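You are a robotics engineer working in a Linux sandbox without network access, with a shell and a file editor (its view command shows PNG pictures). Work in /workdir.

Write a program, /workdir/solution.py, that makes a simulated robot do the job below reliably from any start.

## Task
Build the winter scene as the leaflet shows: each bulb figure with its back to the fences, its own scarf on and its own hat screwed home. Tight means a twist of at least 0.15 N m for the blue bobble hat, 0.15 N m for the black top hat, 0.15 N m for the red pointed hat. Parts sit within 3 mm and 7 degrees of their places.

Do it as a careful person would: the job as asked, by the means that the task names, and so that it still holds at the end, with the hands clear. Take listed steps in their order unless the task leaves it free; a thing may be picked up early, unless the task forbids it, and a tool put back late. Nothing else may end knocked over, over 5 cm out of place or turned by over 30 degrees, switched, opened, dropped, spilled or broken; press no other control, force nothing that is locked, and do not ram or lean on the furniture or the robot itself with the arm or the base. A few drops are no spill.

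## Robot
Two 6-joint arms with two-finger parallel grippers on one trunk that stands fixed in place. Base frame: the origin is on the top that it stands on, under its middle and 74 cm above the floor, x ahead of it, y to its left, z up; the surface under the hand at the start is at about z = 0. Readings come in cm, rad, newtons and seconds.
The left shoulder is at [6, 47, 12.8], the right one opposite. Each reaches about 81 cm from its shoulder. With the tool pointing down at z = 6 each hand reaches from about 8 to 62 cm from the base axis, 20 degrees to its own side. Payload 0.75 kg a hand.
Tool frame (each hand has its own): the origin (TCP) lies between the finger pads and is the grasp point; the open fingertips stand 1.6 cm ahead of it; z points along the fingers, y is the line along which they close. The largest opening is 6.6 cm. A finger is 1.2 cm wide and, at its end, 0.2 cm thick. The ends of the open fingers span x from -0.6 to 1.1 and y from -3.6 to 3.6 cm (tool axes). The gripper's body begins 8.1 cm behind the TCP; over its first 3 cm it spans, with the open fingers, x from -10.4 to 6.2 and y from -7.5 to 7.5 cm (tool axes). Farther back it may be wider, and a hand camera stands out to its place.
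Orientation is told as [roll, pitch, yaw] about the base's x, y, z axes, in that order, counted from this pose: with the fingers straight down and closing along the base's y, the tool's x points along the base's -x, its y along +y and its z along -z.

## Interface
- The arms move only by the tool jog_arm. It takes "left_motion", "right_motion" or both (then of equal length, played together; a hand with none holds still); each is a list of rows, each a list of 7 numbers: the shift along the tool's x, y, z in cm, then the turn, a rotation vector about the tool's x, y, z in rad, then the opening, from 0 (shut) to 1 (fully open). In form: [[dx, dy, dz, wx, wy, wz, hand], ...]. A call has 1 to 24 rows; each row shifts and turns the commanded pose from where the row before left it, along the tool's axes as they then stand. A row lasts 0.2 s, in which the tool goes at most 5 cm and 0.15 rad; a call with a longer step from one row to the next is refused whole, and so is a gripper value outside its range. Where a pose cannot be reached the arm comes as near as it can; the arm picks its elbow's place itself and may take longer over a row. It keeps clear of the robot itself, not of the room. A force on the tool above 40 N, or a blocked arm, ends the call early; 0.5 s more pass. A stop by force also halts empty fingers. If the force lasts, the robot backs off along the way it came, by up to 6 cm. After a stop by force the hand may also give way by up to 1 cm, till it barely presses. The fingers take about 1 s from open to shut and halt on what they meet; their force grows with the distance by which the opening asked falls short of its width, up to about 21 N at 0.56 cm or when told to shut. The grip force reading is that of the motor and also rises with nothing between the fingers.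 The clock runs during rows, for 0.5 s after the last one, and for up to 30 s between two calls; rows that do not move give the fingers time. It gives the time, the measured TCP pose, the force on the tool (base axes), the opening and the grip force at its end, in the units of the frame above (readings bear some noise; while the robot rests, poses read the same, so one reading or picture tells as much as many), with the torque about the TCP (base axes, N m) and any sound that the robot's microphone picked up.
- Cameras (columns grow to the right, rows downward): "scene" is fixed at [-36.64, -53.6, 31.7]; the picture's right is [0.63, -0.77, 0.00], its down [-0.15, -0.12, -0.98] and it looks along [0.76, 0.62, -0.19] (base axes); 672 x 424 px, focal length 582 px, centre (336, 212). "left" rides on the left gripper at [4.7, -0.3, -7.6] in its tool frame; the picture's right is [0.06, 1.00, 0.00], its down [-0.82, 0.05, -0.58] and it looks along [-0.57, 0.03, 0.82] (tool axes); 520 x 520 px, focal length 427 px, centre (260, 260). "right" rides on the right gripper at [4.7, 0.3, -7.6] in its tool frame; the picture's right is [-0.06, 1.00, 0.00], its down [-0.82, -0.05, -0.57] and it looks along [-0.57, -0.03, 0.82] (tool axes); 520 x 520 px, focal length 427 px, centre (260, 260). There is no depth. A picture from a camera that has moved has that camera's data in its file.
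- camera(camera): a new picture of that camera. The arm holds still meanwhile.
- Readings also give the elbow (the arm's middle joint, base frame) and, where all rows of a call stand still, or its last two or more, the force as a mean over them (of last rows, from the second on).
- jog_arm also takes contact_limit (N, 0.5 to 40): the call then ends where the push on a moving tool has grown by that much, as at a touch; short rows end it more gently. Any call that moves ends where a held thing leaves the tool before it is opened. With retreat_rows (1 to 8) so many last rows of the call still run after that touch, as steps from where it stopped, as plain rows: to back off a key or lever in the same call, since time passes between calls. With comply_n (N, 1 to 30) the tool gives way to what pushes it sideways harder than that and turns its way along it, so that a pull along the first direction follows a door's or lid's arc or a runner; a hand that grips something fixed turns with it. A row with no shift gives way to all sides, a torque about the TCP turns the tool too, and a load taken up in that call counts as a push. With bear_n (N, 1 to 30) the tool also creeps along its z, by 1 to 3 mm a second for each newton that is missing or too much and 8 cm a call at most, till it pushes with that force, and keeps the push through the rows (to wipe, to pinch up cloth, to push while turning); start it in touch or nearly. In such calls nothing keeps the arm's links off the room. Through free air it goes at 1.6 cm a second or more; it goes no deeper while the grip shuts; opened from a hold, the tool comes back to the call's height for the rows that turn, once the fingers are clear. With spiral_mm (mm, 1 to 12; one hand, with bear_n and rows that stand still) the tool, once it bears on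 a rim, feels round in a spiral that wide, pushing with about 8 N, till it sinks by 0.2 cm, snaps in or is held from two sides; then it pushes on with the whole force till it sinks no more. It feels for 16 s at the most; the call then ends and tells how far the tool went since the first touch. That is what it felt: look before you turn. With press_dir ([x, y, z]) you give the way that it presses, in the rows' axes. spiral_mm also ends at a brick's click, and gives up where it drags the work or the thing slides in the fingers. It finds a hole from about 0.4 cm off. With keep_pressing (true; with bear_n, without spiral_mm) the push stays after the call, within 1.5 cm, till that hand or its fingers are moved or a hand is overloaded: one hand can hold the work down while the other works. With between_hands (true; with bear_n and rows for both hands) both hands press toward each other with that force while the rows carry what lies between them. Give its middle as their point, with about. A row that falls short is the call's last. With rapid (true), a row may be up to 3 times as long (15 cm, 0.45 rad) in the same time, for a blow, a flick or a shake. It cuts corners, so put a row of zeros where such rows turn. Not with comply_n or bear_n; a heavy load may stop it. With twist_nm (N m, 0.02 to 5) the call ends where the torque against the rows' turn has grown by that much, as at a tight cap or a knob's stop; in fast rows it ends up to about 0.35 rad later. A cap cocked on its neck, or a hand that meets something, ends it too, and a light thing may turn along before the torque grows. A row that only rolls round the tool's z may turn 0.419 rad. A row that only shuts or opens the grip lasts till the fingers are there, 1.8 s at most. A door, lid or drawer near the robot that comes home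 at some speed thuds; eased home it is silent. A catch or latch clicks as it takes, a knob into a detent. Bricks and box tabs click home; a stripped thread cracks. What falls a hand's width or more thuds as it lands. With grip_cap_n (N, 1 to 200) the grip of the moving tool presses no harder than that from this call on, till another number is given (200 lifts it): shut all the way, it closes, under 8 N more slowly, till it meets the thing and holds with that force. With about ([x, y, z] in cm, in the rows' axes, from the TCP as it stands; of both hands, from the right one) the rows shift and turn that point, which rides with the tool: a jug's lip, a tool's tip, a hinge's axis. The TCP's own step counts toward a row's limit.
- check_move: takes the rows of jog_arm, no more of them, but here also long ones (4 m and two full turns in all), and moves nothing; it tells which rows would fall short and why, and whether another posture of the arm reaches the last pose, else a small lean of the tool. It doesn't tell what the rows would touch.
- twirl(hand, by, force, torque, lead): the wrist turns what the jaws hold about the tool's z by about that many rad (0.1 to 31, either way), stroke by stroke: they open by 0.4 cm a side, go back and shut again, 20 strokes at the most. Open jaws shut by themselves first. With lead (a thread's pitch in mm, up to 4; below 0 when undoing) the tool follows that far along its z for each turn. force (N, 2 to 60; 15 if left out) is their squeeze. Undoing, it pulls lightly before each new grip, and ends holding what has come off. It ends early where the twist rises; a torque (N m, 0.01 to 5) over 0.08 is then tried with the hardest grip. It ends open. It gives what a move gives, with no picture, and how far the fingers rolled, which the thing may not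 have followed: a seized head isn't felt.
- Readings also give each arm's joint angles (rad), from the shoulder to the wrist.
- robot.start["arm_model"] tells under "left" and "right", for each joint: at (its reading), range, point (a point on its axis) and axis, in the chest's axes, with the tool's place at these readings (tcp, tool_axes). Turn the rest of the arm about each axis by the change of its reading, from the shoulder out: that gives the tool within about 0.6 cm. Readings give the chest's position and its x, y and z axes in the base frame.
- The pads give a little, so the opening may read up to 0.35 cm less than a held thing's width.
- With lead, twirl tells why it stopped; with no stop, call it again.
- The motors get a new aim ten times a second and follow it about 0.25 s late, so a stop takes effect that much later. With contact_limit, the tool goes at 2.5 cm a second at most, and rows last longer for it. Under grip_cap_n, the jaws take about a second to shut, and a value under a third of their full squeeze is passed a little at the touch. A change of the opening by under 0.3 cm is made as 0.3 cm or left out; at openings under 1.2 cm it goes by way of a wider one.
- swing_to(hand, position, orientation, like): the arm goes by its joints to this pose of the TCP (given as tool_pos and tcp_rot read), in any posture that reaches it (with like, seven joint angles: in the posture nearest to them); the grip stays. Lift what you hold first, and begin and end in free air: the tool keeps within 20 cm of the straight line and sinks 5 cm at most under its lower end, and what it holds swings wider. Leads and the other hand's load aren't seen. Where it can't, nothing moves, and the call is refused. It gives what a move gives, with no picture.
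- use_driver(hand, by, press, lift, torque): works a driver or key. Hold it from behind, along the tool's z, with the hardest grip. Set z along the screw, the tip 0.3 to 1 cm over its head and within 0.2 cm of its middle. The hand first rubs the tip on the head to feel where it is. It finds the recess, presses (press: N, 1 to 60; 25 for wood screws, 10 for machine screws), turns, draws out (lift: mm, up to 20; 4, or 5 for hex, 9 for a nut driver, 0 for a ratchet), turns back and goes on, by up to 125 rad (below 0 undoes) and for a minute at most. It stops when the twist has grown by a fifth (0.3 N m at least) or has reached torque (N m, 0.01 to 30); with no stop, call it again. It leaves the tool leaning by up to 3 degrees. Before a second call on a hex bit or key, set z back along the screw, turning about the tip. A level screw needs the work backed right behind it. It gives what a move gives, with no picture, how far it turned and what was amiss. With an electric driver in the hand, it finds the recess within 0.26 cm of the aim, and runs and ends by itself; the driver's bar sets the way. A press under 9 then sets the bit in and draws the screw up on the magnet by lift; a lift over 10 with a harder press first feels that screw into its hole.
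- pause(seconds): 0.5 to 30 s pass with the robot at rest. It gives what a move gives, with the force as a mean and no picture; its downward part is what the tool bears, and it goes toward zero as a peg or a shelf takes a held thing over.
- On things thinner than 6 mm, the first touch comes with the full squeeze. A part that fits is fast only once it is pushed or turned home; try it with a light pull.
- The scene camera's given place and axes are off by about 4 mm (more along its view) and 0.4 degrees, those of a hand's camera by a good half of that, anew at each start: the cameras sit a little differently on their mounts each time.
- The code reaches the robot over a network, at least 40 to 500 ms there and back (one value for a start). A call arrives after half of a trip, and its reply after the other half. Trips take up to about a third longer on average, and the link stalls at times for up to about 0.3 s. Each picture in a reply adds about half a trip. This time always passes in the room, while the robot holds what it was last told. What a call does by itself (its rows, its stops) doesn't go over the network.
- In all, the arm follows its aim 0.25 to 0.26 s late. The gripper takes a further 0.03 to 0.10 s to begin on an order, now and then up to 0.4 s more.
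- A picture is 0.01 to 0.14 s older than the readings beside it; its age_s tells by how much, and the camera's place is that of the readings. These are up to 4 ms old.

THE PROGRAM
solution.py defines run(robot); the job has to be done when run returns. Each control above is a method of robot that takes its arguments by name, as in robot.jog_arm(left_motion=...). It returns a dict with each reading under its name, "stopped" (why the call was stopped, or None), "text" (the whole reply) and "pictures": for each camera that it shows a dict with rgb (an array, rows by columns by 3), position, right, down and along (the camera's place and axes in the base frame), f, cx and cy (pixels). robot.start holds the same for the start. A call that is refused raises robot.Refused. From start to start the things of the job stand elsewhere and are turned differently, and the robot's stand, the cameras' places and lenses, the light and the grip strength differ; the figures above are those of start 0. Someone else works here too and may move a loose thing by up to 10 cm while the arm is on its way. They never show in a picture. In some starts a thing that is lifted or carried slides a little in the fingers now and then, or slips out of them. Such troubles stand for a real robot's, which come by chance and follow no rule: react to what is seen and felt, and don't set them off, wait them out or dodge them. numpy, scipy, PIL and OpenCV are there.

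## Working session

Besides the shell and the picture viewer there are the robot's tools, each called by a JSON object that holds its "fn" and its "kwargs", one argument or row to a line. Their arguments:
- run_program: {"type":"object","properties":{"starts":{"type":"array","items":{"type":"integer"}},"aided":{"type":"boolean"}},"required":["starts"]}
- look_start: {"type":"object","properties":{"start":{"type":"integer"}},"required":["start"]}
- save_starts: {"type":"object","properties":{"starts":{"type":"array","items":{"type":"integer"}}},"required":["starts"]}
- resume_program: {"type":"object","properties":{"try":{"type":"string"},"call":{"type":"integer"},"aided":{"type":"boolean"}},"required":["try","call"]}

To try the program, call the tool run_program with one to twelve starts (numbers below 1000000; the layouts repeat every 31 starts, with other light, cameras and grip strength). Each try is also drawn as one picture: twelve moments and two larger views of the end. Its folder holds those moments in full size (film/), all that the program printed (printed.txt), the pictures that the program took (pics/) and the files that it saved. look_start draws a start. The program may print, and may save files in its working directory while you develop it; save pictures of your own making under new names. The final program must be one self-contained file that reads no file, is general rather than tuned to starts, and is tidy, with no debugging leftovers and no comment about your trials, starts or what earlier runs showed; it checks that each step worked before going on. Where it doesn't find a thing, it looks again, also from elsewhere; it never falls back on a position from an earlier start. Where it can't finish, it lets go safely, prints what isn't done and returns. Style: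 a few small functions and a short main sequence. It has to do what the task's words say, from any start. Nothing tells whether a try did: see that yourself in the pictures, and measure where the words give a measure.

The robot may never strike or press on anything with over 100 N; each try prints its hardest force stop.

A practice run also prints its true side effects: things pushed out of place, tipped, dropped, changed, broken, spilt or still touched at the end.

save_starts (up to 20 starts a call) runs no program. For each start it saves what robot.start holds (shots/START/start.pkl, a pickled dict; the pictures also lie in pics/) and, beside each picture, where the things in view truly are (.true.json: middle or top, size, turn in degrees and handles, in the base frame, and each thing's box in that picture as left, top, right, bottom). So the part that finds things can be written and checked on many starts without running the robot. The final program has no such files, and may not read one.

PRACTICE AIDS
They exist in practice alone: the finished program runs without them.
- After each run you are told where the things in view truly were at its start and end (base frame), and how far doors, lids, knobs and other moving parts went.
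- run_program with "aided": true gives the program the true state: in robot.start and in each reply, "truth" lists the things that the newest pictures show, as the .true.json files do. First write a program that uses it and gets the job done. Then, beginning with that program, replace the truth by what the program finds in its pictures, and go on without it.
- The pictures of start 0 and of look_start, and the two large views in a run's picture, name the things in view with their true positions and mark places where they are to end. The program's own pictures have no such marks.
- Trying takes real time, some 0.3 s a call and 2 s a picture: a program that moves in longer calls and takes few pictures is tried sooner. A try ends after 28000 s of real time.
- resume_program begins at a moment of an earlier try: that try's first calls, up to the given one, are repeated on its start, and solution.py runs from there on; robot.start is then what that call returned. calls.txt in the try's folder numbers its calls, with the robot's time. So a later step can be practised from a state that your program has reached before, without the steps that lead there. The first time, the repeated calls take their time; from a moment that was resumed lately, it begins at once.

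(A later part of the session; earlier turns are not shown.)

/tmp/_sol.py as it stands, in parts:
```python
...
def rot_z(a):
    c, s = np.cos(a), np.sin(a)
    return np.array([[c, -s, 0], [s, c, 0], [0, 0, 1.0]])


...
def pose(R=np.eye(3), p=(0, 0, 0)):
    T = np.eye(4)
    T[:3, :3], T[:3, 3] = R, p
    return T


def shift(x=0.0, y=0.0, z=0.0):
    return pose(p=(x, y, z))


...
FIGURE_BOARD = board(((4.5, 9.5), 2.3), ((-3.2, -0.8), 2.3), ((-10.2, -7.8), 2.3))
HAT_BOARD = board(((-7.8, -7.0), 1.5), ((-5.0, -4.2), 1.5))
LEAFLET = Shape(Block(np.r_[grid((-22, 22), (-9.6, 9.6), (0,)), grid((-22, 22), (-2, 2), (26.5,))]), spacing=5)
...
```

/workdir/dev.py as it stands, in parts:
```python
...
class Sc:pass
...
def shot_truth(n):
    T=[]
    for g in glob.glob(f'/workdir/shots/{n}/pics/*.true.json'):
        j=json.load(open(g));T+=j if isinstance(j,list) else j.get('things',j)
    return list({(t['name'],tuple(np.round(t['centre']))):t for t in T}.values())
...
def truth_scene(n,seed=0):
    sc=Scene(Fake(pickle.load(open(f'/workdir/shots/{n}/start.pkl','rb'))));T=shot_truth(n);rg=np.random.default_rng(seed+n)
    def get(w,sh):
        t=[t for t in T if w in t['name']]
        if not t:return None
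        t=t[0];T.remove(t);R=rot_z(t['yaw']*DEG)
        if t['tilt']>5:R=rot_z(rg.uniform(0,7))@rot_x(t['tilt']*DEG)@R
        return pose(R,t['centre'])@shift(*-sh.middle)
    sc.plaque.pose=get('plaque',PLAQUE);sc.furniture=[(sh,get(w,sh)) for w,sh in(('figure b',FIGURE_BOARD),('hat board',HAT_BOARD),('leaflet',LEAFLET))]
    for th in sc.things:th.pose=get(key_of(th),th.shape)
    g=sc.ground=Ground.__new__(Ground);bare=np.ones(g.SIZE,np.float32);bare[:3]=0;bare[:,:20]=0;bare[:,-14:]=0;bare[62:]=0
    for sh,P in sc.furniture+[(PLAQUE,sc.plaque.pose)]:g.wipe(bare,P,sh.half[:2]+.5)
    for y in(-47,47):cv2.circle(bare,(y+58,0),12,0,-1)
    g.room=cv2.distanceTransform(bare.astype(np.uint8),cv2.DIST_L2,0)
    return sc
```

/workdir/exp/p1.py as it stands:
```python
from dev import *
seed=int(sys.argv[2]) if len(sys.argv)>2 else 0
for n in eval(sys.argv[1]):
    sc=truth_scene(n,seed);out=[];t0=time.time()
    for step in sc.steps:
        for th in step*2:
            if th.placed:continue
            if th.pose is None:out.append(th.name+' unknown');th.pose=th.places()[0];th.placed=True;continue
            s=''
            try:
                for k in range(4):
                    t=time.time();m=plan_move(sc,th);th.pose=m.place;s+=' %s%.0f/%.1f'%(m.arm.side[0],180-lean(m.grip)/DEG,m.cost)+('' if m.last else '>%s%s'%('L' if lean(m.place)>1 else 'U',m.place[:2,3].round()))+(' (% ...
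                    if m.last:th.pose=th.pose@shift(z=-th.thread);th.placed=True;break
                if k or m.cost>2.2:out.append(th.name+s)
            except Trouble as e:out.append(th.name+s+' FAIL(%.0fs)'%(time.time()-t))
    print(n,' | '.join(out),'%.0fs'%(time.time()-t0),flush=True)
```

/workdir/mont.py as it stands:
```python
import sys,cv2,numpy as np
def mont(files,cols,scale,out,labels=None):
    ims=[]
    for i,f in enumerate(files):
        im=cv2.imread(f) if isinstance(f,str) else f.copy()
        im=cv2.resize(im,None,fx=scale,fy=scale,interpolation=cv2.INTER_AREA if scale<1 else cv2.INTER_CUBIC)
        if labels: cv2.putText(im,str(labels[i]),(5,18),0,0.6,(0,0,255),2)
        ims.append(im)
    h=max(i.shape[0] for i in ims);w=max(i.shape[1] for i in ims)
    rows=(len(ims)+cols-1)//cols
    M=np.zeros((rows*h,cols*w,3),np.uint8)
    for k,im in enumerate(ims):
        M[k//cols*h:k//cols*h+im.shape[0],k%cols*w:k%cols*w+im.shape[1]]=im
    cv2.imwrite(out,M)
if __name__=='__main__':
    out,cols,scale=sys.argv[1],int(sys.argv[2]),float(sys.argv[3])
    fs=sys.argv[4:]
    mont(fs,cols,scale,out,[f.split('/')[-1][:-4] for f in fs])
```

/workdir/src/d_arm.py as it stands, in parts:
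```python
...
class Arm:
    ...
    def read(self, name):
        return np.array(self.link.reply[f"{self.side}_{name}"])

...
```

```bash
cd /workdir && cat old/src1/j_hands.py exp/m.py exp/m4.py
```

```text
# ---------------------------------------------------------------- taking and placing

PAD = 0.8  # how far ahead of the TCP the fingers pinch


def grip_for(thing, azimuth, pitch):
    """The thing's pose in the tool's frame when it is pinched across its axis."""
    return inv(shift(z=thing.pinch) @ pose(hand_axes(azimuth, pitch)) @ shift(z=-PAD))


def jaws_for(thing):
    return min(thing.width + 1.8, OPENING)


def backed_off(thing, T, grip):
    """The tool's pose from which open fingers come straight onto the thing, or to which they leave it."""
    points = carry(grip, thing.shape.points)
    return T @ shift(z=points[np.abs(points[:, 0]) < 1.6, 2].min() - 2.4)


def postures_at(arm, thing, place, grip):
    """The arm's postures that hold the thing at the place and over it, and that are backed off; None if out of reach."""
    T = place @ inv(grip)
    postures = []
    for S in (T, shift(z=thing.depth + (1.0 if thing.depth > 3 else 1.8)) @ T, backed_off(thing, T, grip)):
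        postures.append(arm.reach(S))
        if postures[-1] is None or np.abs(postures[-1] - postures[0]).max() > 0.9:
            return None
    return postures


def strain(arm, postures):
    """A cost for a leaning hand and for joints near their ends."""
    tilt = np.pi - lean(arm.chain.tool(postures[0]))
    return 0.6 * tilt ** 2 + 4 * max(0.4 - min(map(arm.chain.slack, postures)), 0) ** 2


def crowding(arm, thing, postures, obstacles):
    """A cost for how near the open hand comes to other things; infinite if it would touch."""
    at, _, off = postures
    cost = 0
    for q in (at, (at + off) / 2, off):
        hand, *fingers, upper, fore = arm.pieces(q, jaws_for(thing))[:5]
        tips = gap_between(fingers, obstacles, min(1.2, lowest(fingers)))
        body = gap_between([hand, upper, fore], obstacles, min(3.0, lowest([hand])))
        if tips < 0.15 or body < 0.8:
            return np.inf
        cost = max(cost, (1.2 - tips) ** 2 + 0.2 * (3 - body) ** 2)
    return cost


def handy_places(scene, arm, thing, grip, places, count=1):
    """The cheapest of the places at which the arm can hold the thing in this grip, as (cost, place)."""
    options = [(place, postures_at(arm, thing, place, grip)) for place in places]
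    options = sorted(((strain(arm, qs), k) for k, (_, qs) in enumerate(options) if qs), key=lambda option: option[0]), options
    obstacles, found = scene.room + scene.pieces([thing]), []
    for cost, k in options[0]:
        if len(found) >= count and cost > found[count - 1][0] - 0.05:
            break
        cost += crowding(arm, thing, options[1][k][1], obstacles)
        if cost < np.inf:
            found = sorted(found + [(cost, options[1][k][0])], key=lambda entry: entry[0])
    return found[:count]


def grips_of(thing):
    """Grips in which the shut fingers touch the thing only where they pinch it, the straightest first."""
    azimuths = (0, 180) if thing.shape is FENCE else range(0, 360, 15)
    for pitch in sorted(range(-90, 91, 10), key=abs):
        fingers = hand_pieces(inv(grip_for(thing, 0, pitch * DEG)), thing.width + 0.3)
        if gap_between(fingers, [(thing.shape, np.eye(4))], 1) > 0:
            yield from ((pitch * DEG, grip_for(thing, azimuth * DEG, pitch * DEG)) for azimuth in azimuths)


def plan_move(scene, thing, start, places, arms, stiffness=1.0):
    """The cheapest way to take the thing from the start to one of the places, as (cost, arm, grip, place), or None."""
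    best, setting = (np.inf,), {}
    for (pitch, grip), arm in itertools.product(grips_of(thing), arms):
        cost = stiffness * abs(pitch)
        taking = cost < best[0] - 0.1 and handy_places(scene, arm, thing, grip, [start])
        if taking and cost + taking[0][0] < best[0] - 0.1:
            put = handy_places(scene, arm, thing, grip, places)
            if put and cost + taking[0][0] + put[0][0] < best[0]:
                best = (cost + taking[0][0] + put[0][0], arm, grip, put[0][1])
    return best if best[0] < np.inf else None


def glide(arm, T, pace=1.0, **options):
    """Moves the tool in a straight line."""
    return arm.follow(straight(arm.chain, arm.tool, T, pace), 1.5 * pace, **options)


def go_to(scene, arm, T):
    """Takes the tool to a pose by free air, moving the other arm out of the way where that is needed."""
    goal = arm.reach(T)
    if goal is None:
        raise Trouble(f"the {arm.side} arm does not reach")
    if gap_between(arm.pieces(goal), scene.other(arm).pieces(), 4) < 4 or not travel(scene, arm, goal):
        park(scene, scene.other(arm))
        if not travel(scene, arm, goal):
            raise Trouble(f"the {arm.side} arm finds no way")


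def take(scene, arm, thing, grip):
    """Picks the thing up and lifts it clear."""
    T = thing.pose @ inv(grip)
    before = backed_off(thing, T, grip)
    arm.set_opening(jaws_for(thing))
    go_to(scene, arm, shift(z=0.5) @ before if arm.reach(shift(z=0.5) @ before) is not None else before)
    for k in (0.6, 0.3):
        part_way = nudged(T, k * step_between(T, before))
        glide(arm, part_way, 0.7, still=1)
        arm.learn()
    glide(arm, T, 0.7, still=1)
    arm.set_opening(0)
    arm.load, arm.grip = thing, inv(arm.tool) @ thing.pose
    glide(arm, shift(z=2.6) @ arm.tool, 0.6)


def watch(scene, holder, points, without, count=2):
    """Pictures of the points, from different sides, by the camera of the other arm."""
    observer, views = scene.other(holder), []
    observer.set_opening(OPENING)
    for _ in range(count):
        view = look(scene, observer, points, (19, 24, 30, 38), 28 * DEG, views, without)
        views += [view] if view else []
    return views


def refit(thing, guess, views, others, turn=0.1, move=0.4):
    """The thing's fit near a guess that may be off by about this much."""
    masked = [(view, view.unexplained(view.robot[1:3])) for view in views]
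    poses = np.array([guess])
    for size in (1, 0.7, 0.5, 0.3):
        poses, _ = climb(thing.shape, poses, masked, size * np.array([turn, turn, turn / 2, move, move, move]) / 1.5, 60, 100)
    fits = [fit_outline(thing.shape, guess, views, doubt(2 * turn, 2 * move), others, (9, 7, 5, 4, 3, 2), start)
            for start in (guess, poses[0])]
    fit = max(fits, key=lambda fit: fit.count)
    fit.pose = fit_outline(thing.shape, fit.pose, views, doubt(0.15, 0.3, 0.004), others, (4, 3, 2, 2),
                           focus=carry(fit.pose, thing.tips)).pose
    return fit


def lined_up(base, views, others, focus):
    """Finds where the plaque or a figure now stands, and returns the views corrected so that each has it just there."""
    upright = doubt(0.02, 0.3, 0.0005, 0.01) if base.shape is PLAQUE else doubt(0.01, 0.15, 0.004, 0.02)
    base.pose = fit_outline(base.shape, base.pose, views, upright, others, (9, 7, 5, 3, 3)).pose
    fits = [fit_outline(base.shape, base.pose, [view], doubt(0.25 * DEG, 0.1), others, (5, 3, 2, 2), focus=focus)
            for view in views]
    return [view.moved(base.pose @ inv(fit.pose)) for view, fit in zip(views, fits)]


def sight_load(scene, arm, base):
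    """Measures how the held thing lies in the fingers, as seen against the base that it is to go into or onto."""
    thing, T = arm.load, arm.tool @ arm.grip
    points = np.r_[carry(T, thing.shape.points[::len(thing.shape.points) // 12]), [T[:3, 3] - UP] * 6]
    views = watch(scene, arm, points, [thing, base]) + [scene.picture(arm)]
    others = scene.pieces([scene.plaque, base])
    views = lined_up(base, views, others + [(thing.shape, T)], carry(T, thing.tips) - UP)
    views = [view.moved(arm.tool @ inv(view.tools[arm])) for view in views]
    fit = refit(thing, arm.tool @ arm.grip, views, others + [(base.shape, base.pose)] * (base is not scene.plaque))
    arm.grip = inv(arm.tool) @ fit.pose
    return fit, views


def line_up(arm, goal, within):
    """Lowers the held thing through the air, over and over, until it comes to rest this near the goal.

    Sticky joints land a little differently each time; after a steady descent they go on straight.
    """
    outward = unit((goal[:3, 3] - arm.chain.shoulder) * [1, 1, 0])
    sideways, stick = np.cross(UP, outward), FRICTION_LAG[0] * length(goal[:3, 3] - arm.chain.shoulder)
    for attempt in range(14):
        here = arm.tool @ arm.grip
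        miss, turn = goal[:3, 3] - here[:3, 3], rot_vector(goal[:3, :3] @ here[:3, :3].T)
        askew = length(turn * [1, 1, 1.6]) > 0.9 * DEG + within / 10
        if attempt and length(miss * [1, 1, 0.35]) < within * (1 + attempt / 12) and not askew:
            return
        if askew:
            turned = pose(rot(turn) @ arm.aim[:3, :3], arm.aim[:3, 3] + np.cross(turn, arm.tool[:3, 3] - here[:3, 3]) + UP)
            arm.jog(arm.steps_through([arm.motors.solve(turned)], 1))
        swing = not attempt or askew or abs(miss @ sideways) > 0.6 * within
        miss = miss * (1 if attempt < 2 else 0.7) - (0 if swing else (miss @ sideways) * sideways) - askew * UP
        rows = zip((1.2, 1.5, 1.5, 1.5, 1.25, 1, 0.75, 0.5, 0.25, 0), (0, -2, -2, -0.5, 1, 1, 0, 0, 0, 0))
        arm.slide([miss + up * UP + swing * side * stick * sideways for up, side in rows])


def sink(arm, depth, slack=0.3):
    """Lowers the tool in small steps; returns whether it went down this far without being held up."""
    top = arm.tool[2, 3]
    for asked in itertools.count(0.2, 0.2):
        arm.slide([-0.1 * UP, -0.2 * UP])
        gone = top - arm.tool[2, 3]
        if gone > depth or asked - gone > slack:
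            return gone > depth

import pickle,sys,os,time
KEY={'purple scarf':'purple','bobble hat':'bobble','pointed hat':'pointed','first tree':'tree','second tree':'tree','first fence':'fence','second fence':'fence','first board':'figure b','second board':'hat board'}
LOG=[];TRUTH={};CAM=[None]
def strip(r):return {k:v for k,v in r.items() if k not in('truth','text','pictures')}
_pic=Scene.picture
def _picture(s,a):
    r=s.link.robot.camera(camera=a.side);CAM[0]=r;a.picture=lambda:View(a,r['pictures'][a.side]);v=_pic(s,a)
    pic=dict(r['pictures'][a.side]);pic['rgb']=cv2.imencode('.png',pic['rgb'])[1]
    LOG.append(dict(tag=getattr(s,'tag',''),side=a.side,pic=pic,truth=r.get('truth'),read=strip(s.link.reply),other=strip(s.link.reply)));v.n=len(LOG)-1
    for t in r.get('truth') or []:TRUTH.setdefault(t['name'],{})[tuple(np.round(np.array(t['centre'])/3))]=t
    return v
Scene.picture=_picture
def tr(w):
    return [(t['centre'],t['yaw'],t['tilt']) for t in CAM[0].get('truth') or [] if w in t['name']]
def setup(robot):
    sys.stdout=open('out.txt','w',buffering=1);np.set_printoptions(precision=2,suppress=True,linewidth=170)
    sc=Scene(robot);L,R=sc.arms;pickle.dump(dict(robot.start),open('start.pkl','wb'));key=os.getcwd().split('_start')[-1]
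    f=f'/workdir/cal/m{key}.pkl';park(sc,R)
    if os.path.exists(f):c=pickle.load(open(f,'rb'))
    else:
        plaque=None;S=[];c={};sc.tag='cal'
        for a in(L,R):
            seen=[]
            for k in range(8):
                v=look(sc,a,[32,5,0] if plaque is None else plaque[:3,3],(32,38) if plaque is not None else (38,),(65,50,75)[k%3]*DEG,seen)
                if v is None:continue
                seen.append(v);fit=sight_plaque(v,plaque)
                if fit:
                    S.append((v,inv(v.pose)@fit.pose,fit.information));plaque,each=calibrate(sc.arms,S,fit.pose if plaque is None else plaque)
            c[a.side+'_col']=table_colour(seen,plaque);park(sc,a)
        c.update({a.side:a.errors for a in sc.arms});c['plaque']=plaque
        for t in robot.start['truth']:TRUTH.setdefault(t['name'],{})[tuple(np.round(np.array(t['centre'])/3))]=t
        c['truth']=[t for d in TRUTH.values() for t in d.values()];pickle.dump(c,open(f,'wb'))
    pickle.dump(c,open('cal.pkl','wb'))
    for a in sc.arms:a.assume(c[a.side]);a.table_colour=c[a.side+'_col']
    sc.plaque.pose=c['plaque'];t=[t for t in c['truth'] if 'plaque' in t['name']][0];sc.G=c['plaque']@inv(pose(rot_z(t['yaw']*DEG),[*t['centre'][:2],0]))
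    left=list(c['truth']);sc.things['first board'].shape=FIGURE_BOARD;sc.things['second board'].shape=HAT_BOARD
    for th in sc.things.values():
        t=[t for t in left if KEY.get(th.name,th.name) in t['name']]
        if not t:print('no truth',th.name);continue
        t=t[0];left.remove(t);th.tilt=t['tilt'];th.pose=sc.G@pose(rot_z(t['yaw']*DEG),t['centre'])@shift(*-th.shape.middle)
    sc.room=sc.room[:2];print('G',sc.G[:2,3],heading(sc.G)/DEG)
    return sc
def done():pickle.dump(LOG,open('log.pkl','wb'))
def rel(A,B):
    d=inv(A)@B;return 'd%s tilt %.1f yaw %.1f'%(d[:3,3],lean(d)/DEG,heading(d)/DEG)
def measure(sc,arm,th,also=()):
    T=arm.tool@arm.grip;pts=np.r_[carry(T,th.shape.points[::len(th.shape.points)//12]),[T[:3,3]]*4]
    V=watch(sc,arm,pts,[th]);oth=sc.screens(sc.other(arm),[th,sc.plaque,*also])
    f=refit(th,T,V,oth);p=refit_plaque(sc,V,oth+[(th.shape,f.pose)])
    print(' views',[(v.n,(v.eye-T[:3,3]).round(0)) for v in V],'fit',f.count,round(f.support,2),rel(T,f.pose),'sd',np.sqrt(np.diag(np.linalg.inv(f.information+doubt(1,1))))*[57,57,57,10,10,10])
    print(' plaque',p.count,round(p.support,2),rel(sc.plaque.pose,p.pose),tr('plaque'),tr(th.name.split()[-1]))
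    arm.grip=inv(arm.tool)@f.pose;sc.plaque.pose=p.pose
    return V
def let_go(sc,arm,th):
    th.pose=arm.tool@arm.grip;g=arm.grip;arm.set_opening(jaws_for(th));arm.load=None
    glide(arm,backed_off(th,arm.tool,g),.8)
def screw(sc,name,base,**kw):
    th=sc.things[name];base=sc.things[base];best=None
    for a in sc.arms:
        for az in range(0,360,20):
            g=grip_for(th,az*DEG,0);qs=postures_at(a,th,th.pose,g)
            if qs:
                c=strain(a,qs)+.1*abs(qs[0][5])
                if best is None or c<best[0]:best=(c,a,g)
    c,arm,grip=best;sc.last=sc.other(arm);park(sc,sc.last);arm.ref=None
    T=th.pose@inv(grip);before=backed_off(th,T,grip);arm.set_opening(jaws_for(th));go_to(sc,arm,before)
    for k in(.6,.3):glide(arm,nudged(T,k*step_between(T,before)),.7,still=1);arm.learn()
    glide(arm,T,.7,still=1);print('at',rel(T,arm.tool),arm.q)
    V=watch(sc,arm,[th.middle],[th,base],1);print(tr('hat'),tr('bulb'))
    for k in range(6):
        t=sc.link.reply['time_s'];r=sc.link.call('twirl',hand=arm.side,**kw);print('%.0fs'%(r['time_s']-t),r['text'].split('\n')[-3:],r['stopped'],arm.width,rel(T,arm.tool),arm.q,arm.read('ft_torque'),r.get('sound'),[k for k in r if 'left' not in k and 'right' not in k] if k==0 else '');sc.picture(sc.last);print('  ',tr('hat'),tr('bulb'),tr('plaque'))
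        if r['stopped']:
            kw['stops']=kw.get('stops',0)+1
            if kw.pop('stops') and k and 0:break
    arm.forget_aim();arm.set_opening(jaws_for(th));glide(arm,backed_off(th,arm.tool,grip),.8)
def run(robot):
    sc=setup(robot);B=('penguin','snowman','elf')
    try:
        insert(sc,'snowman',[PLAQUE.POCKETS[1]],(0,));insert(sc,'elf',[PLAQUE.POCKETS[2]],(0,))
        insert(sc,'red scarf',[(0,0)],range(0,360,20),11.5,.15,.3,'snowman')
        insert(sc,'top hat',[(0,0)],range(0,360,20),11.5,.07,.3,'snowman')
        screw(sc,'top hat','snowman',by=3.2,force=15,torque=.2,lead=3)
        insert(sc,'bobble hat',[(0,0)],range(0,360,20),11.5,.07,.3,'elf')
        screw(sc,'bobble hat','elf',by=6.4,force=15,torque=.3,lead=3)
    finally:done()
```

```bash
cd /workdir && cat exp/m1.py; cat exp/m2.py exp/m3.py | head -120; ls data data/0; cat runs/032*/out.txt | tail -60
```

```text
DIAG=0;SPIRAL=0
_slide=Arm.slide
def slide(s,o,**k):
    r=_slide(s,o,**k)
    if s.load and getattr(s,'ref',None) is not None:
        d=inv(s.ref)@s.tool@s.grip;print('    ' +('shot' if len(o)>4 else 'sink'),10*d[:3,3],'%.1f %.1f'%(lean(d)/DEG,heading(d)/DEG),s.read('force')[2])
    return r
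Arm.slide=slide
def show(sc,name):
    sc.picture(sc.last);print('  truth',tr(name),tr('plaque'))
def insert(sc,name,spots,turns,z=1.8,within=.045,press=.4,base=None,off=0):
    th=sc.things[name];t0=time.process_time();sc.tag=name;base=sc.things[base] if base else sc.plaque
    if th.tilt>30:print(name,'lies');return
    goals=lambda:[base.pose@pose(rot_z(a*DEG),(*s,z)) for s in spots for a in turns]
    plan=plan_move(sc,th,th.pose,[g@shift(z=-th.depth) for g in goals()],sc.arms)
    if plan is None:print(name,'no plan');return
    cost,arm,grip,goal=plan;print(name,arm.side,round(cost,2),'pitch %.0f'%(180-lean(grip)/DEG),'%.1fs'%(time.process_time()-t0));on=inv(base.pose)@goal@shift(z=th.depth)
    arm.ref=None;sc.last=sc.other(arm);take(sc,arm,th,grip);print(' grip',arm.width,rel(inv(grip),inv(arm.grip)))
    if abs(arm.width-th.width)>.5:arm.load=None;th.pose=None;arm.set_opening(6.6);print(' LOST');return
    G=lambda z:base.pose@on@shift(z=z);T=lambda z:G(z)@inv(arm.grip);now=lambda:inv(G(0))@arm.tool@arm.grip
    ring='scarf' in name
    go_to(sc,arm,T(1 if ring else 1.8));glide(arm,T(.7 if ring else 1),.4,still=1);arm.learn()
    for rnd in range(4):
        g0=arm.tool@arm.grip;p0=base.pose
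        f,V=sight_load(sc,arm,base);arm.ref=G(0)
        print(' views',[(v.n,(v.eye-g0[:3,3]).round(0)) for v in V],'fit',f.count,round(f.support,2),rel(g0,f.pose),'| base',rel(p0,base.pose))
        try:
            tt=min(tr(name.split()[-1]),key=lambda t:length(carry(sc.G,t[0])-f.pose[:3,3]));tp=tr(base.name)[0];Pt=pose(rot_z(tp[1]*DEG),tp[0])@shift(*-base.shape.middle)
            print('  truth err',10*(carry(inv(base.pose)@f.pose,th.shape.middle)-carry(inv(Pt),tt[0])),'yaw %.1f'%wrap((heading(f.pose)-heading(base.pose))/DEG-tt[1]+tp[1],180),'tilt',tt[2],round(lean(f.pose)/DEG,1))
        except Exception as e:print('  no truth')
        if ring:
            for z in(.3,-1,-2.5):glide(arm,T(z),.5,still=1);arm.learn();print('  ring',10*now()[:3,3],arm.read('force'))
            break
        line_up(arm,G(.3)@shift(off*.7,off*.7),within)
        if SPIRAL:
            sink(arm,now()[2,3]+.3,.2)
            if now()[2,3]>-.3:
                t=sc.link.reply['time_s'];r=sc.link.call('jog_arm',**{arm.side+'_motion':[[0]*7]*2},bear_n=10,spiral_mm=3,press_dir=list(map(float,-arm.tool[2,:3])));print('  SPIRAL %.1fs'%(r['time_s']-t),r['stopped'],r['text'].split('\n')[-3:],10*now()[:3,3],rel(G(0),arm.tool@arm.grip));arm.forget_aim();show(sc,name.split()[-1])
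            if now()[2,3]<-.3:break
        elif sink(arm,now()[2,3]+.3,.45):break
        arm.slide([UP*k for k in(.5,1,1.5,2,2,2,1.6,1.3)])
    left=now()[2,3]+th.depth+press;arm.slide([-UP*left*k for k in np.linspace(0,1,2+int(abs(left)/.3))[1:]]);print(' home',10*now()[:3,3],arm.read('force'),arm.width)
    arm.ref=None;th.pose=G(-th.depth)
    arm.relax()
    let_go(sc,arm,th);th.pose=G(-th.depth);show(sc,name.split()[-1])
    print(' goal',carry(inv(sc.G)@th.pose,th.shape.middle),'%.1fs'%(time.process_time()-t0))
def run(robot):
    sc=setup(robot);B=('penguin','snowman','elf')
    try:
        for k,n in enumerate(B):insert(sc,n,[PLAQUE.POCKETS[k]],(0,))
        for k,n in enumerate(('yellow','red','purple')):insert(sc,n+' scarf',[(0,0)],range(0,360,20),11.5,.15,.3,B[k])
        for k,n in enumerate(('bobble','top')):insert(sc,n+' hat',[(0,0)],range(0,360,20),11.5,.07,.5,B[k])
        global SPIRAL;SPIRAL=1
        insert(sc,'first fence',[(-4.7,5)],(0,180),off=.2);insert(sc,'second fence',[(4.7,5)],(0,180),off=.1)
        insert(sc,'first tree',[(-12.5,4)],range(0,360,20),off=.2);insert(sc,'second tree',[(12.5,4)],range(0,360,20),off=.25)
    finally:done()
def run(robot):
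    sc=setup(robot);np.set_printoptions(precision=2);rg=np.random.default_rng(0)
    a=sc.arms[1];T=pose(hand_axes(0.8,0),(30,-20,20));go_to(sc,a,T);sc.link.call('pause',seconds=30)
    a.jog([np.zeros(6)]);P0=a.read_pose();J0=np.delete(a.read('joint angles'),2);q0=a.q
    def show(w):s=step_between(P0,a.read_pose());print('%-5s'%w,s[3:]*10,s[:3]/DEG,(np.delete(a.read('joint angles'),2)-J0)/DEG)
    aim=a.motors.solve(a.aim);A0=a.aim.copy()
    def to(T,n=1):a.jog([step_between(a.aim,T)/n]*n)
    for k in range(8):
        to(shift(z=1.5)@A0,2);to(shift(z=rg.normal()*.0)@A0,4);show('z')
    for k in range(8):
        a.jog(a.steps_through([aim-np.eye(6)[1]*2*DEG*u for u in(.5,1)],3));a.jog(a.steps_through([aim-np.eye(6)[1]*2*DEG*u for u in(.75,.5,.25,0)],3));show('sh')
    for k in range(12):
        aim[1]+=.3*DEG;a.jog(a.steps_through([aim],3));show('shd')
    for k in range(12):
        to(shift(z=-.2)@a.aim);show('zd')

DIAG=1
def run(robot):
    sc=setup(robot)
    try:
        for k,n in enumerate(('penguin','snowman')):insert(sc,n,[PLAQUE.POCKETS[k]],(0,))
    finally:done()
data:
0
1
12
14
15
16
2
3
4
5
6
7
8

data/0:
cal.pkl
log.pkl
start.pkl
252.5 None [23.84, 9.64, 12.53] q6 -0.429 w 3.32 33.0 tq [0.06, 0.07, 0.07] f [-0.3, -3.4, 3.8] []
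    [('pale blue', [24.1, 12.6, 0.9], -7.0, 0), ('snowman b', [23.8, 10.0, 6.5], -9.0, 1), ('black top', [23.8, 10.1, 12.4], -91.0, 1)]
255.1 None [23.71, 9.64, 12.45] q6 -1.227 w 3.32 32.6 tq [0.1, 0.03, 0.14] f [-1.8, -0.4, 5.5] []
    [('pale blue', [24.1, 12.6, 0.9], -7.0, 0), ('snowman b', [23.8, 9.9, 6.5], -9.0, 1), ('black top', [23.9, 10.0, 12.3], -137.0, 1)]
257.7 None [23.68, 9.72, 12.43] q6 -2.03 w 3.32 32.8 tq [0.09, 0.03, 0.1] f [0.2, -1.3, 4.6] []
    [('pale blue', [24.1, 12.6, 0.9], -7.0, 0), ('snowman b', [23.8, 9.8, 6.5], -8.0, 1), ('black top', [24.0, 9.8, 12.3], 177.0, 1)]
259.9 None [23.61, 9.73, 12.43] q6 -2.032 w 5.12 0.2 tq [-0.09, -0.09, 0.02] f [-2.3, 3.0, -1.5] []
262.2 None [23.88, 9.73, 12.26] q6 1.145 w 5.12 0.1 tq [0.1, -0.04, -0.04] f [0.4, 0.3, 2.2] []
[('pale blue', [24.1, 12.6, 0.9], -7.0, 0), ('snowman b', [23.7, 9.8, 6.5], -8.0, 0), ('black top', [23.7, 9.8, 12.3], 177.0, 0)]
264.1 None [23.93, 9.75, 12.24] q6 1.164 w 4.0 32.9 tq [0.14, 0.14, -0.06] f [-0.6, -2.3, 3.3] []
266.8 None [23.92, 9.75, 12.23] q6 0.374 w 4.0 32.6 tq [0.05, 0.1, 0.08] f [0.1, -2.4, 4.8] []
    [('pale blue', [24.1, 12.6, 0.9], -7.0, 0), ('snowman b', [23.7, 10.0, 6.5], -8.0, 1), ('black top', [23.7, 10.0, 12.3], 137.0, 1)]
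269.4 None [23.88, 9.75, 12.19] q6 -0.424 w 4.0 32.6 tq [0.07, 0.07, 0.11] f [-0.7, -2.8, 4.0] []
    [('pale blue', [24.1, 12.6, 0.9], -7.0, 0), ('snowman b', [23.8, 10.0, 6.5], -9.0, 1), ('black top', [23.9, 10.1, 12.2], 91.0, 1)]
272.0 None [23.87, 9.73, 12.16] q6 -1.229 w 4.0 32.8 tq [0.17, 0.07, 0.14] f [1.1, -3.8, 5.3] []
    [('pale blue', [24.1, 12.6, 0.9], -7.0, 0), ('snowman b', [23.9, 9.9, 6.5], -9.0, 2), ('black top', [24.0, 10.0, 12.2], 45.0, 2)]
274.6 None [23.87, 9.73, 12.12] q6 -2.033 w 4.0 33.0 tq [0.08, 0.09, 0.15] f [-1.9, -0.5, 3.8] []
    [('pale blue', [24.1, 12.6, 0.9], -7.0, 0), ('snowman b', [23.9, 9.8, 6.5], -9.0, 2), ('black top', [24.1, 9.8, 12.1], -1.0, 2)]
275.9 None [23.88, 9.75, 12.01] q6 -2.035 w 5.2 0.1 tq [-0.03, 0.04, 0.06] f [-0.9, 1.0, 1.3] []
278.2 None [23.88, 9.88, 11.85] q6 1.148 w 5.2 0.0 tq [0.03, -0.01, -0.06] f [-1.6, 1.5, 1.1] []
[('pale blue', [24.1, 12.6, 0.9], -7.0, 0), ('snowman b', [23.7, 9.8, 6.5], -9.0, 0), ('black top', [23.7, 9.8, 12.1], 0.0, 0)]
279.6 None [23.86, 9.86, 11.84] q6 1.161 w 4.0 33.9 tq [-0.05, 0.1, -0.07] f [-0.8, 1.6, 0.0] []
282.7 None [23.88, 9.83, 11.82] q6 0.375 w 4.0 32.7 tq [-0.15, 0.0, 0.12] f [-1.3, 2.1, 0.7] []
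    [('pale blue', [24.1, 12.6, 0.9], -7.0, 0), ('snowman b', [23.8, 9.9, 6.5], -10.0, 1), ('black top', [23.8, 10.0, 12.1], -44.0, 1)]
285.3 None [23.91, 9.84, 11.75] q6 -0.422 w 4.0 32.4 tq [0.16, 0.21, 0.13] f [0.4, -3.2, 4.6] []
    [('pale blue', [24.1, 12.6, 0.9], -7.0, 0), ('snowman b', [23.8, 9.9, 6.5], -10.0, 1), ('black top', [23.9, 10.1, 12.0], -90.0, 1)]
287.9 None [23.94, 9.8, 11.72] q6 -1.222 w 4.0 32.6 tq [-0.07, 0.06, 0.12] f [-1.0, 0.9, 1.9] []
    [('pale blue', [24.1, 12.6, 0.9], -7.0, 0), ('snowman b', [23.8, 9.9, 6.5], -10.0, 2), ('black top', [24.0, 10.0, 12.0], -135.0, 2)]
290.4 None [23.97, 9.73, 11.67] q6 -2.028 w 4.0 33.2 tq [0.0, 0.05, 0.08] f [0.7, -2.0, 2.6] []
    [('pale blue', [24.1, 12.6, 0.9], -7.0, 0), ('snowman b', [23.9, 9.8, 6.5], -9.0, 2), ('black top', [24.0, 9.8, 12.0], 178.0, 2)]
291.8 None [24.0, 9.77, 11.65] q6 -2.03 w 5.2 0.1 tq [-0.1, 0.0, 0.01] f [0.0, 0.0, 1.0] []
294.1 None [23.91, 9.8, 11.49] q6 1.148 w 5.2 0.0 tq [0.1, -0.02, -0.08] f [1.2, -2.1, 1.6] []
[('pale blue', [24.1, 12.6, 0.9], -7.0, 0), ('snowman b', [23.7, 9.9, 6.5], -9.0, 0), ('black top', [23.7, 9.9, 11.9], 179.0, 0)]
296.2 None [23.9, 9.83, 11.48] q6 1.161 w 4.0 32.9 tq [-0.31, -0.07, -0.15] f [-1.2, 3.5, -0.1] []
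298.5 None [23.88, 9.77, 11.44] q6 0.372 w 4.0 33.0 tq [0.14, 0.14, 0.14] f [0.3, -2.9, 3.1] []
    [('pale blue', [24.1, 12.6, 0.9], -7.0, 0), ('snowman b', [23.7, 9.9, 6.5], -9.0, 1), ('black top', [23.8, 10.0, 11.9], 137.0, 1)]
301.1 None [23.86, 9.8, 11.43] q6 -0.429 w 4.0 32.9 tq [-0.17, -0.01, 0.1] f [-2.0, 1.2, 1.0] []
    [('pale blue', [24.1, 12.6, 0.9], -7.0, 0), ('snowman b', [23.8, 10.0, 6.5], -10.0, 1), ('black top', [23.8, 10.1, 11.9], 91.0, 1)]
303.7 None [23.88, 9.77, 11.36] q6 -1.225 w 4.0 32.7 tq [0.3, 0.19, 0.1] f [1.3, -3.8, 6.5] []
    [('pale blue', [24.1, 12.6, 0.9], -7.0, 0), ('snowman b', [23.8, 9.9, 6.5], -9.0, 2), ('black top', [24.0, 10.0, 11.8], 45.0, 2)]
306.6 stopped in row 8 (left hand): the torque grew by the amount asked; the commanded pose is now the measured one [23.91, 9.75, 11.32] q6 -1.885 w 4.0 33.3 tq [-0.07, -0.14, -0.03] f [-1.0, 2.5, -0.3] []
    [('pale blue', [24.1, 12.6, 0.9], -7.0, 0), ('snowman b', [23.8, 9.9, 6.5], -10.0, 1), ('black top', [24.0, 9.9, 11.8], 10.0, 1)]
308.6 None [23.89, 9.78, 11.33] q6 -1.911 w 4.0 32.9 tq [-0.18, -0.03, 0.63] f [-2.8, 3.9, -0.1] []
    [('pale blue', [24.1, 12.7, 0.9], -8.0, 0), ('snowman b', [23.8, 9.9, 6.5], -11.0, 1), ('black top', [23.9, 9.9, 11.8], 9.0, 1)]
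310.6 None [23.98, 9.76, 11.33] q6 -1.972 w 4.04 33.3 tq [0.12, 0.13, 0.66] f [0.5, -2.4, 2.2] []
    [('pale blue', [24.1, 12.6, 0.9], -8.0, 0), ('snowman b', [23.8, 9.9, 6.5], -11.0, 1), ('black top', [23.9, 9.8, 11.8], 8.0, 1)]
312.6 None [24.02, 9.8, 11.33] q6 -2.033 w 4.08 33.6 tq [-0.18, -0.07, 0.52] f [-1.8, 4.1, -0.5] []
    [('pale blue', [24.1, 12.6, 0.9], -8.0, 0), ('snowman b', [23.8, 9.9, 6.5], -11.0, 1), ('black top', [23.8, 9.9, 11.8], 9.0, 1)]
314.5 None [24.08, 9.83, 11.32] q6 -2.096 w 4.08 32.9 tq [-0.16, -0.01, 0.52] f [-0.2, 1.5, 0.2] []
    [('pale blue', [24.1, 12.6, 0.9], -8.0, 0), ('snowman b', [23.7, 9.9, 6.5], -11.0, 0), ('black top', [23.7, 9.9, 11.8], 9.0, 0)]
316.1 stopped in row 3 (left hand): the held thing left the tool; the commanded pose is now the measured one [24.15, 9.73, 11.31] q6 -2.169 w 0.0 24.8 tq [-0.06, -0.06, 0.05] f [0.9, -0.1, -0.1] []
    [('pale blue', [24.1, 12.6, 0.9], -8.0, 0), ('snowman b', [22.5, 10.2, 6.6], -8.0, 14), ('black top', [21.2, 10.4, 11.8], 12.0, 14)]
318.1 None [24.21, 9.72, 11.33] q6 -2.225 w 0.0 25.2 tq [-0.06, -0.05, 0.07] f [0.2, -0.3, 0.3] []
    [('pale blue', [24.1, 12.6, 0.9], -8.0, 0), ('snowman b', [22.5, 10.1, 6.7], -8.0, 14), ('black top', [21.3, 10.4, 11.8], 12.0, 14)]
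320.1 None [24.16, 9.7, 11.33] q6 -2.286 w 0.0 24.8 tq [-0.05, -0.06, 0.1] f [1.1, -1.0, -0.7] []
    [('pale blue', [24.1, 12.6, 0.9], -8.0, 0), ('snowman b', [22.5, 10.1, 6.7], -8.0, 14), ('black top', [21.2, 10.4, 11.8], 12.0, 14)]
322.1 None [24.16, 9.72, 11.33] q6 -2.346 w 0.0 25.6 tq [-0.05, -0.06, 0.07] f [-1.9, 2.3, -1.0] []
    [('pale blue', [24.1, 12.6, 0.9], -8.0, 0), ('snowman b', [22.5, 10.1, 6.7], -8.0, 14), ('black top', [21.2, 10.4, 11.8], 12.0, 14)]
323.9 None [24.21, 9.71, 11.32] q6 -2.351 w 5.16 0.1 tq [-0.09, -0.09, 0.0] f [-0.4, 0.2, 0.0] []
[('pale blue', [24.1, 12.6, 0.9], -8.0, 0), ('snowman b', [22.4, 10.1, 6.7], -8.0, 15), ('black top', [21.1, 10.3, 11.8], 12.0, 15)]
```

```bash
cd /workdir && cat > _c.py <<'E'
from dev import *
for n in range(31):
    T=shot_truth(n);print(n,[(w,[(np.round(t['centre'][:2]).tolist(),round(t['yaw'])) for t in T if w in t['name']]) for w in('figure b','hat board','leaflet','plaque')],len(T))
E
python3 _c.py
```

```text
0 [('figure b', [([37.0, 37.0], -89)]), ('hat board', [([37.0, -22.0], -90)]), ('leaflet', []), ('plaque', [([27.0, 6.0], -8)])] 16
1 [('figure b', [([38.0, 34.0], -91)]), ('hat board', [([38.0, -28.0], -90)]), ('leaflet', []), ('plaque', [([24.0, 2.0], 169)])] 16
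2 [('figure b', [([37.0, 28.0], -93)]), ('hat board', [([38.0, -34.0], -88)]), ('leaflet', []), ('plaque', [([24.0, -2.0], 13)])] 16
3 [('figure b', [([38.0, 38.0], -92)]), ('hat board', [([37.0, -22.0], -90)]), ('leaflet', []), ('plaque', [([24.0, 13.0], -7)])] 16
4 [('figure b', [([37.0, 34.0], -89)]), ('hat board', [([38.0, -29.0], -90)]), ('leaflet', [([63.0, 0.0], -90)]), ('plaque', [([33.0, 5.0], -156)])] 16
5 [('figure b', [([37.0, 32.0], -90)]), ('hat board', [([37.0, -28.0], -90)]), ('leaflet', []), ('plaque', [([31.0, 3.0], -172)])] 16
6 [('figure b', [([38.0, 29.0], -95)]), ('hat board', [([37.0, -32.0], -90)]), ('leaflet', [([63.0, -2.0], -90)]), ('plaque', [([34.0, -3.0], 18)])] 16
7 [('figure b', [([37.0, 38.0], -86)]), ('hat board', [([37.0, -22.0], -90)]), ('leaflet', [([63.0, 8.0], -90)]), ('plaque', [([38.0, 8.0], -94)])] 16
8 [('figure b', [([32.0, 37.0], -86)]), ('hat board', [([32.0, -23.0], -86)]), ('leaflet', [([58.0, 9.0], -89)]), ('plaque', [([29.0, 5.0], 20)])] 16
9 [('figure b', [([37.0, 38.0], -90)]), ('hat board', [([38.0, -23.0], -89)]), ('leaflet', [([63.0, 8.0], -90)]), ('plaque', [([26.0, 8.0], 19)])] 16
10 [('figure b', []), ('hat board', [([37.0, -22.0], -90)]), ('leaflet', [([63.0, 8.0], -90)]), ('plaque', [([29.0, 8.0], -22)])] 16
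11 [('figure b', [([37.0, 42.0], -90)]), ('hat board', [([37.0, -18.0], -90)]), ('leaflet', []), ('plaque', [([28.0, 12.0], -22)])] 16
12 [('figure b', [([37.0, 38.0], -90)]), ('hat board', [([37.0, -22.0], -90)]), ('leaflet', []), ('plaque', [([35.0, 8.0], -164)])] 16
13 [('figure b', [([37.0, 38.0], -90)]), ('hat board', [([38.0, -22.0], -94)]), ('leaflet', []), ('plaque', [([33.0, 7.0], 0)])] 16
14 [('figure b', []), ('hat board', [([32.0, -18.0], -90)]), ('leaflet', [([58.0, 12.0], -90)]), ('plaque', [([26.0, 17.0], -179)])] 16
15 [('figure b', [([37.0, 38.0], -90)]), ('hat board', [([37.0, -22.0], -88)]), ('leaflet', [([63.0, 10.0], -91)]), ('plaque', [([34.0, 9.0], -7)])] 16
16 [('figure b', [([37.0, 29.0], -91)]), ('hat board', [([37.0, -32.0], -89)]), ('leaflet', []), ('plaque', [([30.0, -4.0], -147)])] 16
17 [('figure b', [([38.0, 39.0], -93)]), ('hat board', [([38.0, -23.0], -94)]), ('leaflet', []), ('plaque', [([27.0, 10.0], -39)])] 16
18 [('figure b', [([32.0, 38.0], -90)]), ('hat board', [([32.0, -22.0], -90)]), ('leaflet', []), ('plaque', [([27.0, 7.0], 85)])] 16
19 [('figure b', [([38.0, 42.0], -89)]), ('hat board', [([37.0, -18.0], -90)]), ('leaflet', [([63.0, 12.0], -90)]), ('plaque', [([26.0, 12.0], -95)])] 16
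20 [('figure b', [([38.0, 44.0], -95)]), ('hat board', [([37.0, -18.0], -86)]), ('leaflet', []), ('plaque', [([26.0, 11.0], 27)])] 16
21 [('figure b', [([32.0, 42.0], -90)]), ('hat board', [([33.0, -17.0], -87)]), ('leaflet', []), ('plaque', [([27.0, 11.0], 164)])] 16
22 [('figure b', [([38.0, 40.0], -91)]), ('hat board', [([37.0, -22.0], -90)]), ('leaflet', [([63.0, 8.0], -90)]), ('plaque', [([27.0, 7.0], -36)])] 16
23 [('figure b', [([38.0, 29.0], -88)]), ('hat board', [([38.0, -32.0], -90)]), ('leaflet', [([63.0, -2.0], -90)]), ('plaque', [([34.0, -2.0], -72)])] 16
24 [('figure b', [([37.0, 38.0], -90)]), ('hat board', [([37.0, -23.0], -85)]), ('leaflet', []), ('plaque', [([28.0, 5.0], -168)])] 16
25 [('figure b', [([37.0, 38.0], -94)]), ('hat board', [([37.0, -22.0], -90)]), ('leaflet', [([63.0, 4.0], -90)]), ('plaque', [([32.0, 8.0], 163)])] 16
26 [('figure b', []), ('hat board', [([32.0, -22.0], -90)]), ('leaflet', [([58.0, 8.0], -90)]), ('plaque', [([26.0, 8.0], 135)])] 16
27 [('figure b', [([38.0, 38.0], -91)]), ('hat board', [([38.0, -23.0], -89)]), ('leaflet', []), ('plaque', [([38.0, 7.0], -88)])] 16
28 [('figure b', [([38.0, 35.0], -90)]), ('hat board', [([37.0, -28.0], -90)]), ('leaflet', []), ('plaque', [([29.0, 0.0], -171)])] 16
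29 [('figure b', []), ('hat board', [([37.0, -22.0], -90)]), ('leaflet', [([63.0, 8.0], -90)]), ('plaque', [([34.0, 10.0], -21)])] 16
30 [('figure b', [([32.0, 38.0], -90)]), ('hat board', [([32.0, -22.0], -90)]), ('leaflet', [([58.0, 8.0], -90)]), ('plaque', [([30.0, 9.0], -15)])] 16
```

```bash
cd /workdir && python3 - <<'E'
s=open('dev.py').read()
s=s.replace("""sc.furniture=[(sh,get(w,sh)) for w,sh in(('figure b',FIGURE_BOARD),('hat board',HAT_BOARD),('leaflet',LEAFLET))]""","""H=get('hat board',HAT_BOARD);F=get('figure b',FIGURE_BOARD);F=shift(y=60)@H if F is None else F
    sc.furniture=[(FIGURE_BOARD,F),(HAT_BOARD,H),(LEAFLET,pose(rot_z(np.pi/2),(H[0,3]+25.5,H[1,3]+30,0)))]""")
open('dev.py','w').write(s)
E
cp exp/p1.py _c.py; (python3 _c.py "range(0,16)" > /tmp/a.txt 2>&1 &  python3 _c.py "range(16,31)" > /tmp/b.txt 2>&1; wait); cat /tmp/a.txt /tmp/b.txt
```

```text
0 pointed hat r80/3.3 3s
1 pointed hat r50/3.3 | right fence FAIL(0s) | right fence FAIL(0s) | left tree l30/3.1 | right tree FAIL(1s) | right tree FAIL(1s) 5s
2 pointed hat r70/2.9 | left fence FAIL(0s) | left fence FAIL(0s) 3s
3 yellow scarf r40/2.5 | pointed hat r70/3.6 5s
4 elf l90/3.4>U[58. 44.] l0/0.2 | pointed hat r70/2.5 | right fence unknown 4s
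5 bobble hat r30/3.2 | pointed hat r70/2.9 | left tree FAIL(1s) | left tree FAIL(1s) 6s
6 pointed hat FAIL(4s) | pointed hat FAIL(4s) | right fence unknown 11s
7 yellow scarf unknown | pointed hat r70/2.5 | right tree l40/2.9 3s
8 pointed hat r70/2.4 | left fence unknown | right fence unknown 3s
9 pointed hat unknown 3s
10 pointed hat r70/2.9 4s
11 yellow scarf r40/2.5 | pointed hat r90/4.6 5s
12 yellow scarf r50/3.3 | pointed hat r60/2.9 | right tree l90/3.6>L[12. -3.] (8s) r60/3.3 11s
13 pointed hat r60/2.5 4s
14 penguin FAIL(2s) | elf FAIL(2s) | penguin FAIL(2s) | elf FAIL(2s) | yellow scarf FAIL(4s) | purple scarf FAIL(4s) | yellow scarf FAIL(4s) | purple scarf FAIL(4s) | bobble hat FAIL(14s) | pointed hat FAIL(33s) | bobble hat FAIL(14s) | pointed hat FAIL(34s) 119s
15 pointed hat r80/3.0 | right fence unknown 3s
16 pointed hat r70/2.5 | left fence FAIL(0s) | right fence FAIL(0s) | left fence FAIL(0s) | right fence FAIL(0s) | left tree l40/2.8 | right tree FAIL(1s) | right tree FAIL(1s) 6s
17 pointed hat r60/2.5 3s
18 purple scarf l50/4.1 | pointed hat FAIL(4s) | pointed hat FAIL(4s) | left fence FAIL(0s) | left fence FAIL(0s) 14s
19 yellow scarf FAIL(3s) | yellow scarf FAIL(3s) | bobble hat r50/3.4 | pointed hat r70/2.6 | right fence unknown 10s
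20 pointed hat FAIL(4s) | pointed hat FAIL(4s) 12s
21 pointed hat r80/3.2 | left fence FAIL(0s) | left fence FAIL(0s) | right tree l40/2.8 4s
22 snowman FAIL(5s) | snowman FAIL(5s) | yellow scarf unknown | red scarf FAIL(3s) | red scarf FAIL(3s) | top hat FAIL(12s) | pointed hat r70/2.8 | top hat FAIL(11s) 41s
23 penguin unknown | elf l80/3.2>U[16.  4.] r20/0.9 | pointed hat r70/2.6 | right fence FAIL(0s) | right fence FAIL(0s) | right tree l50/2.8 4s
24 pointed hat r90/4.9 | left tree FAIL(4s) | left tree FAIL(4s) 12s
25 pointed hat r70/2.9 | left fence unknown | right fence unknown | left tree l30/2.2 4s
26 purple scarf r30/2.6 | pointed hat r80/2.4>L[11. -5.] l60/3.0 | left fence FAIL(0s) | left fence FAIL(0s) | right tree FAIL(1s) | right tree FAIL(2s) 7s
27 yellow scarf FAIL(3s) | yellow scarf FAIL(3s) | pointed hat FAIL(4s) | pointed hat FAIL(4s) | right tree l40/2.8 17s
28 pointed hat r60/2.4 | left fence FAIL(0s) | left fence FAIL(0s) | left tree FAIL(1s) | right tree FAIL(1s) | left tree FAIL(1s) | right tree FAIL(1s) 7s
29 pointed hat r70/2.5 3s
30 red scarf unknown | purple scarf unknown | pointed hat r70/2.5 | left fence FAIL(0s) | left fence FAIL(0s) | right tree FAIL(12s) | right tree FAIL(12s) 26s
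```

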